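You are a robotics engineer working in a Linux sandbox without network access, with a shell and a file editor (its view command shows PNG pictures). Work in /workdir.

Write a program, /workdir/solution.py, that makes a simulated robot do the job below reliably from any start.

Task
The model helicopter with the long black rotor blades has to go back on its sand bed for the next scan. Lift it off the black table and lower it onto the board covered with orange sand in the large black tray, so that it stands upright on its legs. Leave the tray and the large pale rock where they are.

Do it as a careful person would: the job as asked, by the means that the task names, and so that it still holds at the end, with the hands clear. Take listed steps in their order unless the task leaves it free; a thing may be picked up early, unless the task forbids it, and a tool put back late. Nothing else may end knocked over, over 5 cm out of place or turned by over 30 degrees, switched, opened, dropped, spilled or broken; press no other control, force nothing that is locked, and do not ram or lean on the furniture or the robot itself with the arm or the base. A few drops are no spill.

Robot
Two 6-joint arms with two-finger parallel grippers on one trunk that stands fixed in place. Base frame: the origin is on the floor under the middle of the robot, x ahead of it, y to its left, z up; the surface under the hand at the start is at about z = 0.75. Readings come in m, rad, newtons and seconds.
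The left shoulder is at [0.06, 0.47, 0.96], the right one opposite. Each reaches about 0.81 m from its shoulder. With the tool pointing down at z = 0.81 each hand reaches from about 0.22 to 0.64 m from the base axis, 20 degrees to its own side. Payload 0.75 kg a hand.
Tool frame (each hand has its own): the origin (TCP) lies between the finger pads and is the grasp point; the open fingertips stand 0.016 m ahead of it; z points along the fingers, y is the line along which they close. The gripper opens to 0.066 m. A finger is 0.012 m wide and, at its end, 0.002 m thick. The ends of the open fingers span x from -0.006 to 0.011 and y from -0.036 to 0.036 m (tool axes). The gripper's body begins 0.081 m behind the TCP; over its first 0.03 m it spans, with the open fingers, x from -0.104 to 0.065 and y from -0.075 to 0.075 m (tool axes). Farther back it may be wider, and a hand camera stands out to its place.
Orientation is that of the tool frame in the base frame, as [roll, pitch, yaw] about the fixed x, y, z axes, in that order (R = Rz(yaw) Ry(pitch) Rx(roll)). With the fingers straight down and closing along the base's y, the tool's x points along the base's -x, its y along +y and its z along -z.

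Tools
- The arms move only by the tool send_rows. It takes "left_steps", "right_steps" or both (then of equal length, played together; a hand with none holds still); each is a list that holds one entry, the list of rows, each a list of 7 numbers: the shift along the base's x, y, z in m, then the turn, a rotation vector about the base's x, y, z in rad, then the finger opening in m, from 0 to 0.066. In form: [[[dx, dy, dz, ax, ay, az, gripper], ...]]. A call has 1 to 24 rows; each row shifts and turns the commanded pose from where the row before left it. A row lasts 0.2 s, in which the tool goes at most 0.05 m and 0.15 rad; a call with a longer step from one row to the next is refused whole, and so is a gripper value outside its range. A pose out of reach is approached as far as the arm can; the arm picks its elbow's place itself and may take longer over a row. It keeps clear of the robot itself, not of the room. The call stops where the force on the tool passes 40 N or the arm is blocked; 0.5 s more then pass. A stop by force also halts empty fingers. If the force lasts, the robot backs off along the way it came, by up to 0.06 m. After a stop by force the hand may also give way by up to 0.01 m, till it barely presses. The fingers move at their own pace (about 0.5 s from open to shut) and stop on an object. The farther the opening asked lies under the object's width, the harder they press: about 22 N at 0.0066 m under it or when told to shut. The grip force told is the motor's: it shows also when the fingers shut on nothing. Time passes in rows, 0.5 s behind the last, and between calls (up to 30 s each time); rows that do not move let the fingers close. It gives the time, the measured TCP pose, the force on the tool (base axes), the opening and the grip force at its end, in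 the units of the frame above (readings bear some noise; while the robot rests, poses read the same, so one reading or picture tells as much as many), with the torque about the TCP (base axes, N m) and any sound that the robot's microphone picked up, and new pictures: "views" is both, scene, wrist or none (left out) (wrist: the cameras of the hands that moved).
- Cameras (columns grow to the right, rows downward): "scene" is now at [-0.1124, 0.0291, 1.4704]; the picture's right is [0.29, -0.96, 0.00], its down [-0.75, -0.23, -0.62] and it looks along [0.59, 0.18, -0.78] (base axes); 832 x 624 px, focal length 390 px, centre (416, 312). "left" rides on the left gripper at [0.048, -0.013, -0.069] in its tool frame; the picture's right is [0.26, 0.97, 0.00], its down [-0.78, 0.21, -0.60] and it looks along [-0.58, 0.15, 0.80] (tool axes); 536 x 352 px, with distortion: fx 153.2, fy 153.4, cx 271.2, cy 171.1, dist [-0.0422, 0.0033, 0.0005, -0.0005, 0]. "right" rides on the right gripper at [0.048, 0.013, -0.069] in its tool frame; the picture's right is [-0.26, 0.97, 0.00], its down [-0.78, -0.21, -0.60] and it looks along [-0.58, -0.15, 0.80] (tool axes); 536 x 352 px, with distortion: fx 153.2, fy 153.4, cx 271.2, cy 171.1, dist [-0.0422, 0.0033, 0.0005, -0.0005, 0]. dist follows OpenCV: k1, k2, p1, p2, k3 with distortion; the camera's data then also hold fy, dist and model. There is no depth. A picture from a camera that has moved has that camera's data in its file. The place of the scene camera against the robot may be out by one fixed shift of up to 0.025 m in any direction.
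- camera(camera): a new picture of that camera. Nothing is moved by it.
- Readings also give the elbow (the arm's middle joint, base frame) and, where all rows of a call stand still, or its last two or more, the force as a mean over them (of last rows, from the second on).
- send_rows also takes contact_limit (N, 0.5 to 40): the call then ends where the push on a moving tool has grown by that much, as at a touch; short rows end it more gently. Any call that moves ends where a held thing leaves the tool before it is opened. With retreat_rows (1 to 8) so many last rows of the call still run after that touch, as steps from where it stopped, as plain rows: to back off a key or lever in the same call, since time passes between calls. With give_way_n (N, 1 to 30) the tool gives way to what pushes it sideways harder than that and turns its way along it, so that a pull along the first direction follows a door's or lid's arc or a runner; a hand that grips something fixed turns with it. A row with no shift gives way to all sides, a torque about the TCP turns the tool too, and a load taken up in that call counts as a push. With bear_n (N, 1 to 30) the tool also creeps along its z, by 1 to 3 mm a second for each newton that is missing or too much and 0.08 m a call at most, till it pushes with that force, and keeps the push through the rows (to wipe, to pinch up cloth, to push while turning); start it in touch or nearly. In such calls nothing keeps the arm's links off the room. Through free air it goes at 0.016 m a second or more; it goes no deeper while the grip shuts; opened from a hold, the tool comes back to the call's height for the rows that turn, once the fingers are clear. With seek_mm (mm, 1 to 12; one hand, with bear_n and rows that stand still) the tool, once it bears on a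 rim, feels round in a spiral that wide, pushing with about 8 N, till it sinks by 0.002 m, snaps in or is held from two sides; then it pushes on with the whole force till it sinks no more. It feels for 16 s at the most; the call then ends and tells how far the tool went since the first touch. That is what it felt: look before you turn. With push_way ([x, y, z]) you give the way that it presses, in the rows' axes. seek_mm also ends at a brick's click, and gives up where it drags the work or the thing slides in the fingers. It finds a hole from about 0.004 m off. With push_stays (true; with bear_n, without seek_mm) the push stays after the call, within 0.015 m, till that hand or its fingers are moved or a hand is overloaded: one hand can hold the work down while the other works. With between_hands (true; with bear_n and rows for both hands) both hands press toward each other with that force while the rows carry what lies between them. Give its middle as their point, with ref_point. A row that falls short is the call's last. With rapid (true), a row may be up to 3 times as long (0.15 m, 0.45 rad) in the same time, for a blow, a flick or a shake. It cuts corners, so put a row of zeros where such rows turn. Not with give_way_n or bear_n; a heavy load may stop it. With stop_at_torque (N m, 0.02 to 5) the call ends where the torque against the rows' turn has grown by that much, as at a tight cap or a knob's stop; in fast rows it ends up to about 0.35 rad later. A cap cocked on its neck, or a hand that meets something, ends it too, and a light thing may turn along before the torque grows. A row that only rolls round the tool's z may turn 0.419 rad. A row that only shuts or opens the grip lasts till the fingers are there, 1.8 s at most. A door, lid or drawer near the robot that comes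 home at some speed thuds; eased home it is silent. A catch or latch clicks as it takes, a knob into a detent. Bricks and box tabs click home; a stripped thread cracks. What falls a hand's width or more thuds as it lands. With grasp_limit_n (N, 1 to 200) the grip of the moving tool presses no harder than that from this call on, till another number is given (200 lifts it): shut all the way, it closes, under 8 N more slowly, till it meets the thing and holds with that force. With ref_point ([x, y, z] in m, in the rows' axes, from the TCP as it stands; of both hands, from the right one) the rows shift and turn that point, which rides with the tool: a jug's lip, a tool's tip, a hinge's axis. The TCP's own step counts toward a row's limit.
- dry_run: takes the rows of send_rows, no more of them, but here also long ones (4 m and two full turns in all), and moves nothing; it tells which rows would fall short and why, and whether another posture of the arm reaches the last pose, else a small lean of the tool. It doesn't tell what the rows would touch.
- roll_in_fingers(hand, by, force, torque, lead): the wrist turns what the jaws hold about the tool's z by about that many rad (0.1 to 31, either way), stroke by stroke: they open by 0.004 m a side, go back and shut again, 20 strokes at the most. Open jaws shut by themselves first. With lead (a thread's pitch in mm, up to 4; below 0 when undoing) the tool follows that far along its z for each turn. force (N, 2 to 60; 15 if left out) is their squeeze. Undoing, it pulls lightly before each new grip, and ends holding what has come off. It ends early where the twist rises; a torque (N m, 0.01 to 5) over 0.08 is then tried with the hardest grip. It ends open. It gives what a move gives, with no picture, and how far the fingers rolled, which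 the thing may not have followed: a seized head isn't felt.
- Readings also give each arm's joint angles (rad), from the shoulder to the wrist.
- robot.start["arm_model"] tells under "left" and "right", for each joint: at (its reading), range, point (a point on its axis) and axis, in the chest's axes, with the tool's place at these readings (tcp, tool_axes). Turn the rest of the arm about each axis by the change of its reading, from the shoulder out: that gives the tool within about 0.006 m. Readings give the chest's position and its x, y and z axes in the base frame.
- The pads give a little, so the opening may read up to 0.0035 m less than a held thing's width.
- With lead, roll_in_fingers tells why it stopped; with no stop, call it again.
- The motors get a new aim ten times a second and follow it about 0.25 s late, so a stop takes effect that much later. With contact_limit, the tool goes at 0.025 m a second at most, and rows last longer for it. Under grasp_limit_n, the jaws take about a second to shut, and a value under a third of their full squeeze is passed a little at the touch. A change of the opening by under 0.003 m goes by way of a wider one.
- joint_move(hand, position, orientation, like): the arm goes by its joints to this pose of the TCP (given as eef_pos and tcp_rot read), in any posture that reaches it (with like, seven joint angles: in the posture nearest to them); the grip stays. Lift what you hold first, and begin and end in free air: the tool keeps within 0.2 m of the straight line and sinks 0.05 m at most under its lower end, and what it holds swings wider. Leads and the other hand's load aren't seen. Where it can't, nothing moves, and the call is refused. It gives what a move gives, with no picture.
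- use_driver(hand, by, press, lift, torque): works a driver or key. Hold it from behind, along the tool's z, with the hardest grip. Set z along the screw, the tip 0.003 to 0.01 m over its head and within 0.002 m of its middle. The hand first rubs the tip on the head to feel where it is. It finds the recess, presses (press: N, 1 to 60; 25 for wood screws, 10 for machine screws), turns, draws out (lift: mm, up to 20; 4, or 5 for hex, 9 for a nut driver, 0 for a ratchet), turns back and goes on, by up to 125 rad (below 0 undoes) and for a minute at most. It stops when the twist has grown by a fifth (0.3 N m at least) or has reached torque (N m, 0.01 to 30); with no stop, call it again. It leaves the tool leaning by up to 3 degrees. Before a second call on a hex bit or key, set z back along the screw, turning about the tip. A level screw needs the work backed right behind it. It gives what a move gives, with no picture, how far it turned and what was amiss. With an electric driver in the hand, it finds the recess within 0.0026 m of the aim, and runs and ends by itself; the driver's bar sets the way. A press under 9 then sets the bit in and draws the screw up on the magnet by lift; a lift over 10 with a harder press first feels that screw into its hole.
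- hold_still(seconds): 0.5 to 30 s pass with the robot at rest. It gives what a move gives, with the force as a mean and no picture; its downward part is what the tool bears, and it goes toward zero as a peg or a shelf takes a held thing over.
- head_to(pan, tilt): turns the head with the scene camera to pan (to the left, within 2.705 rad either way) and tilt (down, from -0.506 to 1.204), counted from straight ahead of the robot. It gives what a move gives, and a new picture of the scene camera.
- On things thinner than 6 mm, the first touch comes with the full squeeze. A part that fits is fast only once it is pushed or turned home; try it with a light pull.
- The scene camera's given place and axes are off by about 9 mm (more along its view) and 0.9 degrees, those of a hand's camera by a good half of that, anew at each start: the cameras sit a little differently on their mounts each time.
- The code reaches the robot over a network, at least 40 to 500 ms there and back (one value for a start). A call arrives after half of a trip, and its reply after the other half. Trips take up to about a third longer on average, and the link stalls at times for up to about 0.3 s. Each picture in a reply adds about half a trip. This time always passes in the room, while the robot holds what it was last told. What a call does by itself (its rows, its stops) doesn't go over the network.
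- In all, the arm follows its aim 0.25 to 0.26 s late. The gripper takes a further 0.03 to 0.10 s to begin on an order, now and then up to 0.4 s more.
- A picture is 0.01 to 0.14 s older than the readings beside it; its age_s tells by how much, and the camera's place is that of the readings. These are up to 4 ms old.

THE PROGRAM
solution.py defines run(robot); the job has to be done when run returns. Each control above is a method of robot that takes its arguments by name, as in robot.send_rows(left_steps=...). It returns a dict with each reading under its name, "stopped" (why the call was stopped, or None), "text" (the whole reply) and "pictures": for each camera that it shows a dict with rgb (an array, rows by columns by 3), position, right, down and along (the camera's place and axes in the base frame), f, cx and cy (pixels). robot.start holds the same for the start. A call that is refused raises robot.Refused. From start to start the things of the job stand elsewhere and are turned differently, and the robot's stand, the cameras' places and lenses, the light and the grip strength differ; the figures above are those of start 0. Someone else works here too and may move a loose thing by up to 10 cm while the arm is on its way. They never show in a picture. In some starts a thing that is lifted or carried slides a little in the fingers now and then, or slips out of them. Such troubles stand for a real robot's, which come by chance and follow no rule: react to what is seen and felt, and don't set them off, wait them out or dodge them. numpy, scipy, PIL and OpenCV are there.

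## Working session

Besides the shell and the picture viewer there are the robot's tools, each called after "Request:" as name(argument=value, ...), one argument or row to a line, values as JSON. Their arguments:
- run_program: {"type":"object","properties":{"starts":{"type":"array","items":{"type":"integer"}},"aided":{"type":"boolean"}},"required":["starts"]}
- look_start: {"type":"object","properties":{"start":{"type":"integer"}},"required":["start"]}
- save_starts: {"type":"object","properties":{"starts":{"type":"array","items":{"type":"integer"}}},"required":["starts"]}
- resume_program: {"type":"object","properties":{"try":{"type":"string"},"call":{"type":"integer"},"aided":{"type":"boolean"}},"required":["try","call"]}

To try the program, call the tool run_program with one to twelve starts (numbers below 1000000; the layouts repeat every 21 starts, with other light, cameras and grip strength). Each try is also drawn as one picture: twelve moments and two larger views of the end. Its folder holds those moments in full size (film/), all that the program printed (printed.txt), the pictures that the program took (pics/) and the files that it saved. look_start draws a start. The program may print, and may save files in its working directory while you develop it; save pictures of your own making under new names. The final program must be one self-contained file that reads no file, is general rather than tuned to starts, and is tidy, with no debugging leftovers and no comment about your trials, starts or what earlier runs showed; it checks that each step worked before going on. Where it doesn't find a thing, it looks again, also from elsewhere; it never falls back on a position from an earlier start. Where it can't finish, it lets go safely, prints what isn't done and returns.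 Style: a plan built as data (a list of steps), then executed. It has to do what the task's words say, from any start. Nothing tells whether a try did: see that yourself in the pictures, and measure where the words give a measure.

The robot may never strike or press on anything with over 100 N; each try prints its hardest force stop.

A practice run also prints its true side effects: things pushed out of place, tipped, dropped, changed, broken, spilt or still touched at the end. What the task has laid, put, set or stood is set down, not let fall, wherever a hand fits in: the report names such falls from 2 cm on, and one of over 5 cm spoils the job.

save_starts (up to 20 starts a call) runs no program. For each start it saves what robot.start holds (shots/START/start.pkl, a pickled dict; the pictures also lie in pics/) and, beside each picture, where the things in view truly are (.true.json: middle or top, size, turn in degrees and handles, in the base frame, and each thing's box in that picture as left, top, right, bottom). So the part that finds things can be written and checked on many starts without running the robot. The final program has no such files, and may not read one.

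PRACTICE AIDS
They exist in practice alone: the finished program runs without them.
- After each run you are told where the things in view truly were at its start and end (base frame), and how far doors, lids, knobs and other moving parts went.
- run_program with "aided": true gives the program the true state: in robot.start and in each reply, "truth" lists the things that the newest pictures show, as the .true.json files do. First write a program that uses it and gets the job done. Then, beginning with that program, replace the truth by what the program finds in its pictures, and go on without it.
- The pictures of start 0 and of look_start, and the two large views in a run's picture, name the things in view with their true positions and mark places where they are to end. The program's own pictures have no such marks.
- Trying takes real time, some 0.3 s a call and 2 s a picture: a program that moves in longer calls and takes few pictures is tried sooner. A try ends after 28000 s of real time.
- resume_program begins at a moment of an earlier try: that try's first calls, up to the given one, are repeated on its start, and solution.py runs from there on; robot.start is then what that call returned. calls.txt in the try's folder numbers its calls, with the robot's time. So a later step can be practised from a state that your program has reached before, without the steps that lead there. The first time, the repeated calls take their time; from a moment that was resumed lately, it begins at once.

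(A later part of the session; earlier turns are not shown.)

View /workdir/runs/024_start22052/film.png

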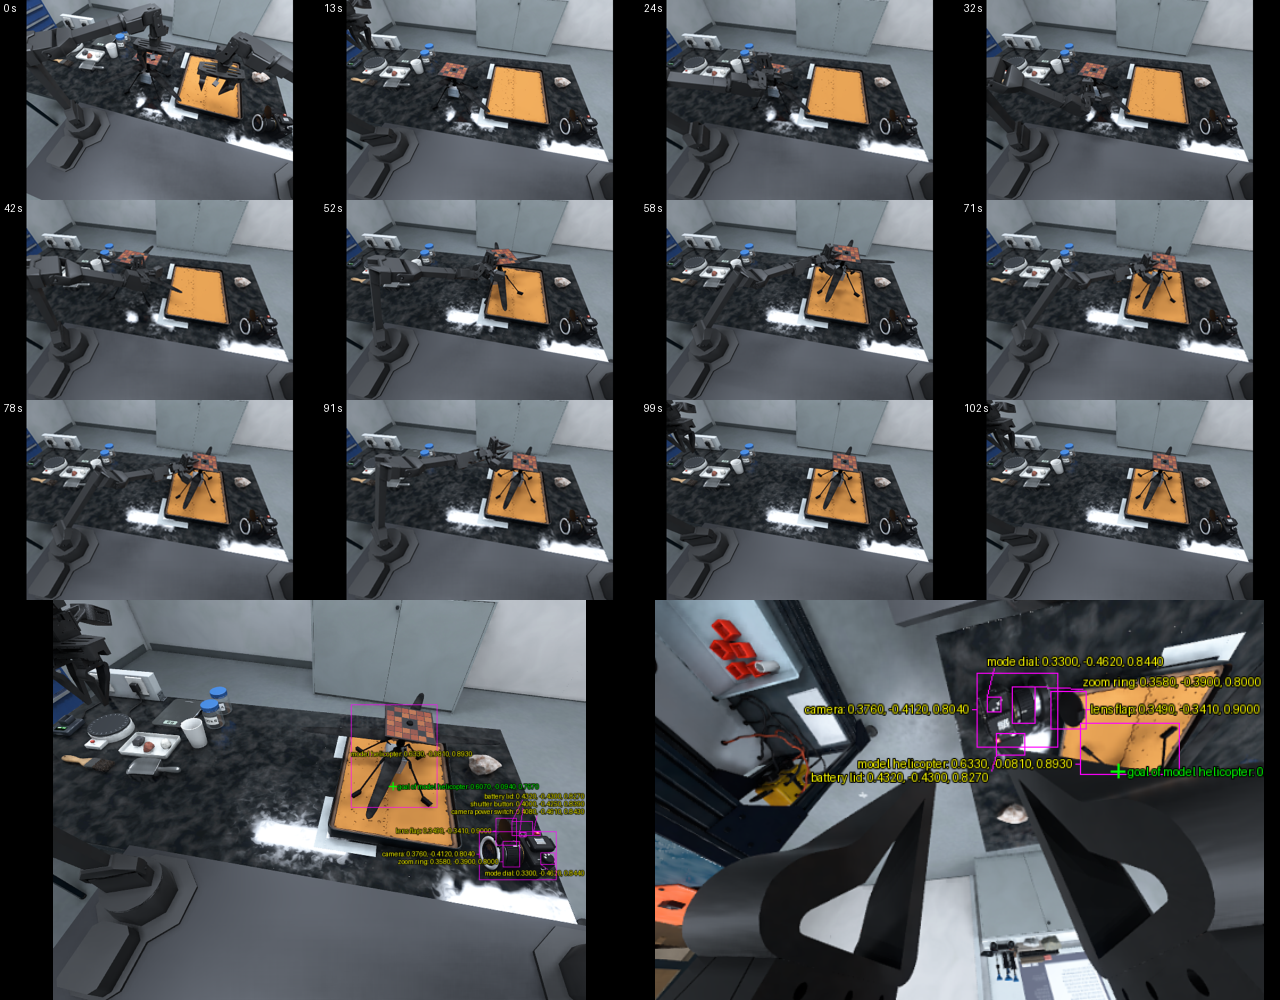

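```bash
cd /workdir && ls runs/024_start22052/film runs/024_start22052/pics && cat runs/024_start22052/calls.txt | cut -c1-170 && python3 - <<'E'
import glob,cv2,numpy as np,os
fs=sorted(glob.glob('runs/024_start22052/film/*'))
print(fs)
ims=[cv2.imread(f) for f in fs]
print([i.shape for i in ims])
sel=ims[1:10]
t=[]
for i in sel:
    h,w=i.shape[:2]
    c=i[int(h*.12):int(h*.68),int(w*.2):int(w*.8)]
    t.append(cv2.resize(c,(520,364),interpolation=cv2.INTER_CUBIC))
m=np.vstack([np.hstack(t[k:k+3]) for k in (0,3,6)])
m=(255*(m/255.)**0.7).astype(np.uint8)
cv2.imwrite('dev/rotor_22052.png',m)
t=[]
for d in sorted(glob.glob('runs/024_start*')):
    f=sorted(glob.glob(d+'/film/*'))
    f=[x for x in f if os.path.basename(x)[0].isdigit()] or f
    i=cv2.imread(f[-1]); i=cv2.resize(i,(416,312),interpolation=cv2.INTER_AREA)
    cv2.putText(i,d.split('start')[1],(5,20),0,0.6,(0,255,255),2); t.append(i)
    print(d,f[-1],open(d+'/printed.txt').read().strip())
cv2.imwrite('dev/ends_024.png',np.vstack([np.hstack(t[k:k+4]) for k in (0,4,8)]))
E
```

```text
runs/024_start22052/film:
00_0s.png
01_13s.png
02_24s.png
03_32s.png
04_42s.png
05_52s.png
06_58s.png
07_71s.png
08_78s.png
09_91s.png
10_99s.png
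11_102s.png

runs/024_start22052/pics:
000_left.json
000_left.png
000_right.json
000_right.png
000_scene.json
000_scene.png
006_scene.json
006_scene.png
007_scene.json
007_scene.png
008_scene.json
008_scene.png
012_left.json
012_left.png
014_left.json
014_left.png
015_scene.json
015_scene.png
017_scene.json
017_scene.png
019_scene.json
019_scene.png
023_scene.json
023_scene.png
025_scene.json
025_scene.png
027_scene.json
027_scene.png
029_scene.json
029_scene.png
030_scene.json
030_scene.png
032_scene.json
032_scene.png
044_scene.json
044_scene.png
058_scene.json
058_scene.png
059_scene.json
059_scene.png
060_scene.json
060_scene.png
1 1.5 s send_rows
2 4.4 s send_rows
3 7.5 s send_rows
4 11.9 s send_rows
5 13.3 s head_to
6 13.7 s camera
7 17.6 s camera
8 23.4 s joint_move
9 24.9 s send_rows
10 25.2 s camera
11 27.1 s send_rows
12 27.3 s camera
13 28.0 s camera
14 31.4 s send_rows
15 31.7 s camera
16 36.3 s send_rows
17 36.6 s camera
18 38.9 s send_rows
19 42.0 s send_rows
20 42.2 s camera
21 46.8 s send_rows
22 47.0 s camera
23 51.6 s send_rows
24 51.8 s camera
25 56.5 s send_rows
26 56.8 s camera
27 57.6 s camera
28 59.4 s send_rows
29 59.6 s camera
30 61.5 s send_rows
31 62.9 s send_rows
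32 64.2 s send_rows
33 65.6 s send_rows
34 66.9 s send_rows
35 68.2 s send_rows
36 69.6 s send_rows
37 70.9 s send_rows
38 71.8 s send_rows
39 72.1 s camera
40 74.3 s send_rows
41 77.3 s send_rows
42 80.4 s send_rows
43 83.4 s send_rows
44 86.3 s send_rows
45 88.4 s send_rows
46 91.2 s send_rows
47 93.3 s send_rows
48 97.0 s joint_move
49 98.2 s head_to
50 98.5 s camera
51 102.0 s camera
['runs/024_start22052/film/00_0s.png', 'runs/024_start22052/film/01_13s.png', 'runs/024_start22052/film/02_24s.png', 'runs/024_start22052/film/03_32s.png', 'runs/024_start22052/film/04_42s.png', 'runs/024_start22052/film/05_52s.png', 'runs/024_start22052/film/06_58s.png', 'runs/024_start22052/film/07_71s.png', 'runs/024_start22052/film/08_78s.png', 'runs/024_start22052/film/09_91s.png', 'runs/024_start22052/film/10_99s.png', 'runs/024_start22052/film/11_102s.png']
[(400, 640, 3), (400, 640, 3), (400, 640, 3), (400, 640, 3), (400, 640, 3), (400, 640, 3), (400, 640, 3), (400, 640, 3), (400, 640, 3), (400, 640, 3), (400, 640, 3), (400, 640, 3)]
runs/024_start21021 runs/024_start21021/film/11_95s.png Done: it stands with its feet 17 mm inside the sand's edge, leaning by 1.6 degrees.
runs/024_start22052 runs/024_start22052/film/11_102s.png Done: it stands with its feet 17 mm inside the sand's edge, leaning by 0.5 degrees.
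runs/024_start23104 runs/024_start23104/film/11_98s.png Done: it stands with its feet 34 mm inside the sand's edge, leaning by 0.5 degrees.
runs/024_start24155 runs/024_start24155/film/11_112s.png Done: it stands with its feet 39 mm inside the sand's edge, leaning by 0.6 degrees.
runs/024_start25206 runs/024_start25206/film/11_100s.png Done: it stands with its feet 38 mm inside the sand's edge, leaning by 0.6 degrees.
runs/024_start26257 runs/024_start26257/film/11_103s.png Done: it stands with its feet 39 mm inside the sand's edge, leaning by 1.4 degrees.
runs/024_start27308 runs/024_start27308/film/11_94s.png Done: it stands with its feet 35 mm inside the sand's edge, leaning by 1.1 degrees.
runs/024_start28359 runs/024_start28359/film/11_93s.png Done: it stands with its feet 38 mm inside the sand's edge, leaning by 0.2 degrees.
runs/024_start29415 runs/024_start29415/film/11_108s.png Done: it stands with its feet 34 mm inside the sand's edge, leaning by 2.0 degrees.
runs/024_start30469 runs/024_start30469/film/11_94s.png Done: it stands with its feet 34 mm inside the sand's edge, leaning by 1.5 degrees.
runs/024_start31520 runs/024_start31520/film/11_100s.png Done: it stands with its feet 21 mm inside the sand's edge, leaning by 0.9 degrees.
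runs/024_start32563 runs/024_start32563/film/11_97s.png Done: it stands with its feet 37 mm inside the sand's edge, leaning by 2.0 degrees.
```

View /workdir/dev/rotor_22052.png

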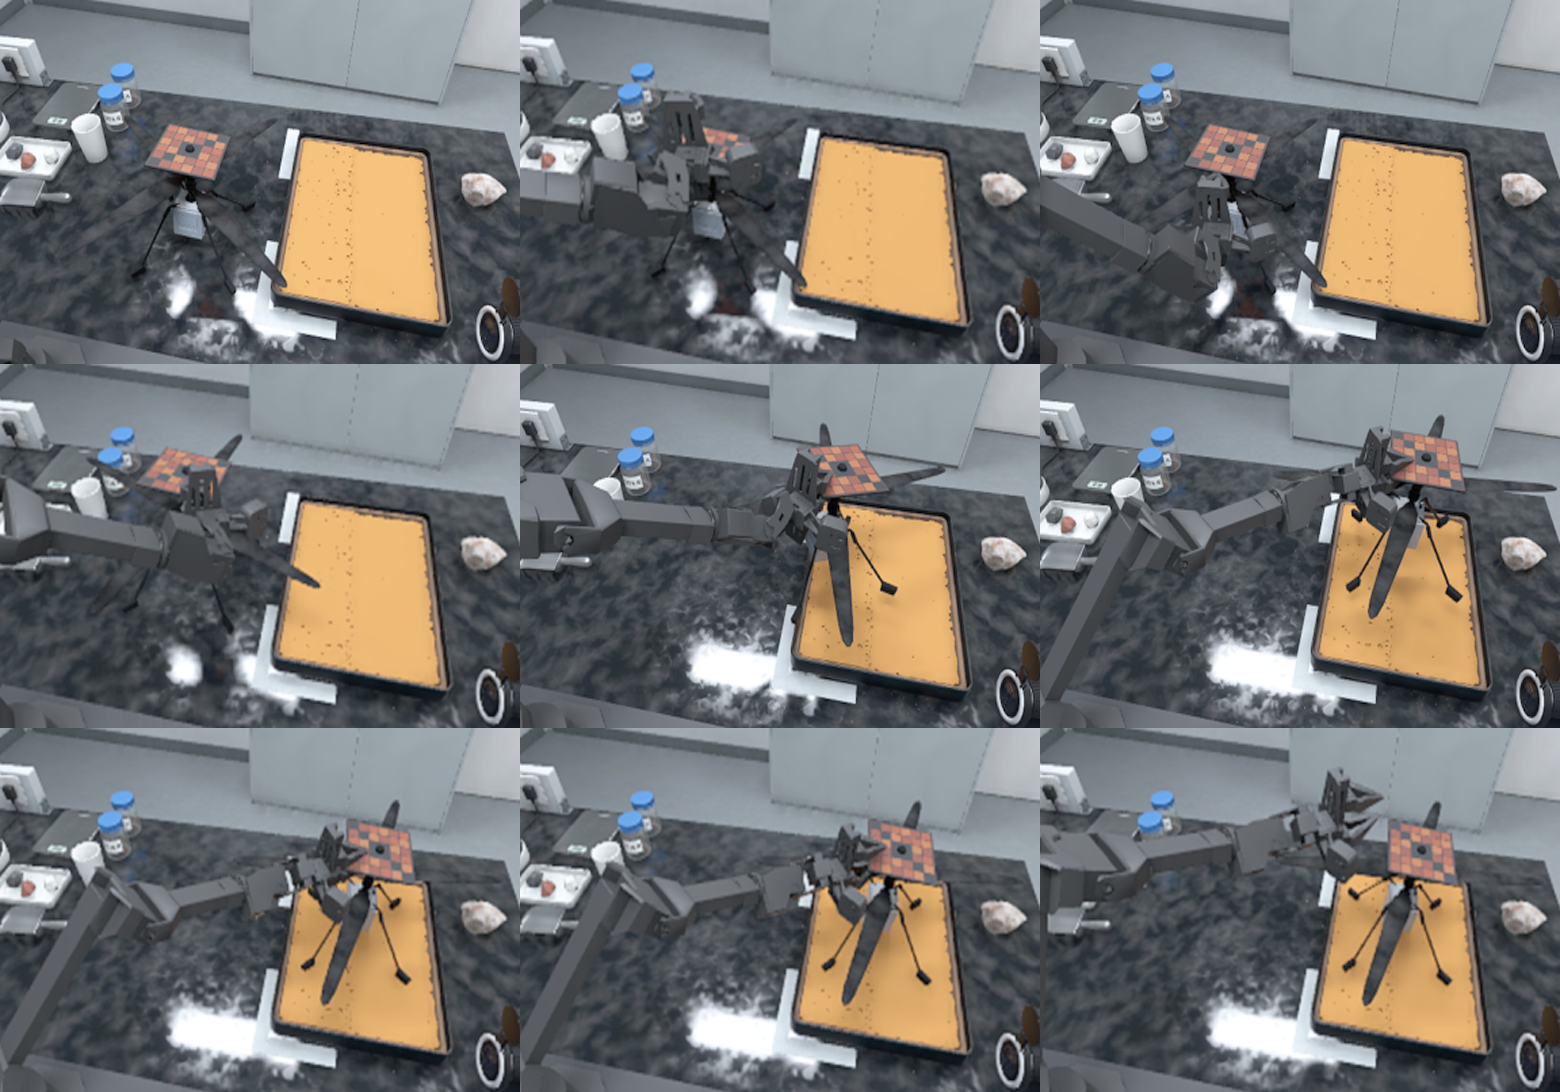

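View /workdir/dev/ends_024.png

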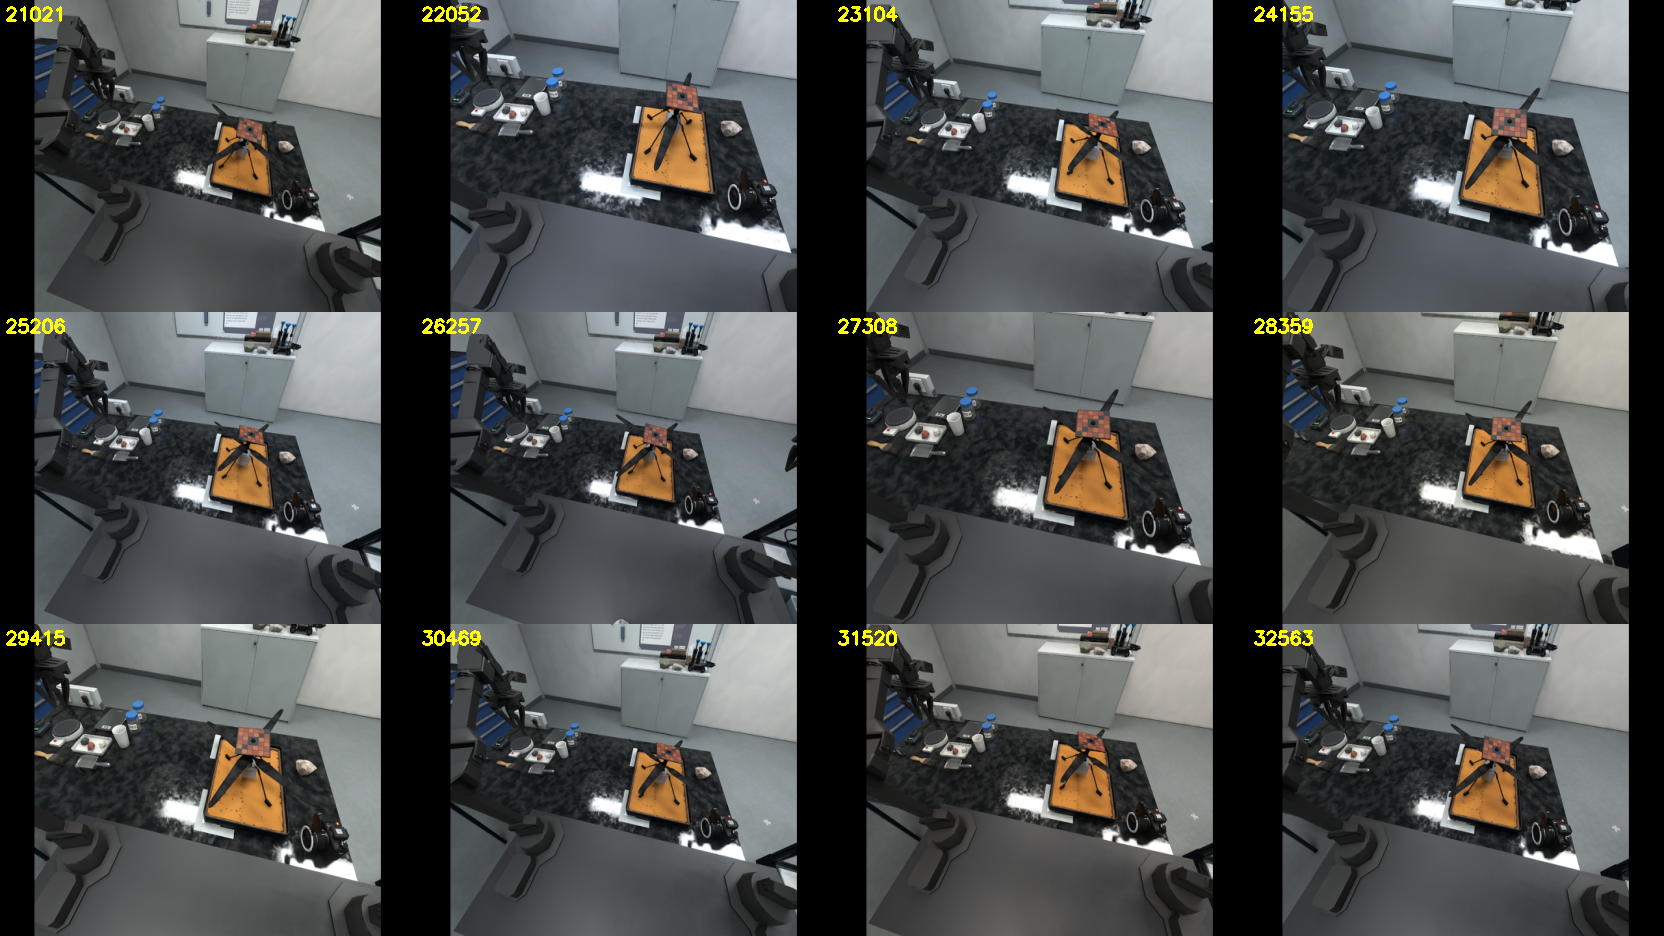

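```bash
cd /workdir && python3 -m py_compile solution.py && wc -l solution.py && cmp solution.py runs/024_start32563/solution.py && echo same_as_last_run; grep -nEi "truth|open\(|pickle|imwrite|imread|debug|trial|todo|start [0-9]" solution.py; grep -n "^import\|^from" solution.py
```

```text
789 solution.py
same_as_last_run
8:from collections import namedtuple
9:from itertools import product
11:import cv2
12:import numpy as np
13:from scipy import ndimage
14:from scipy.spatial.transform import Rotation
```

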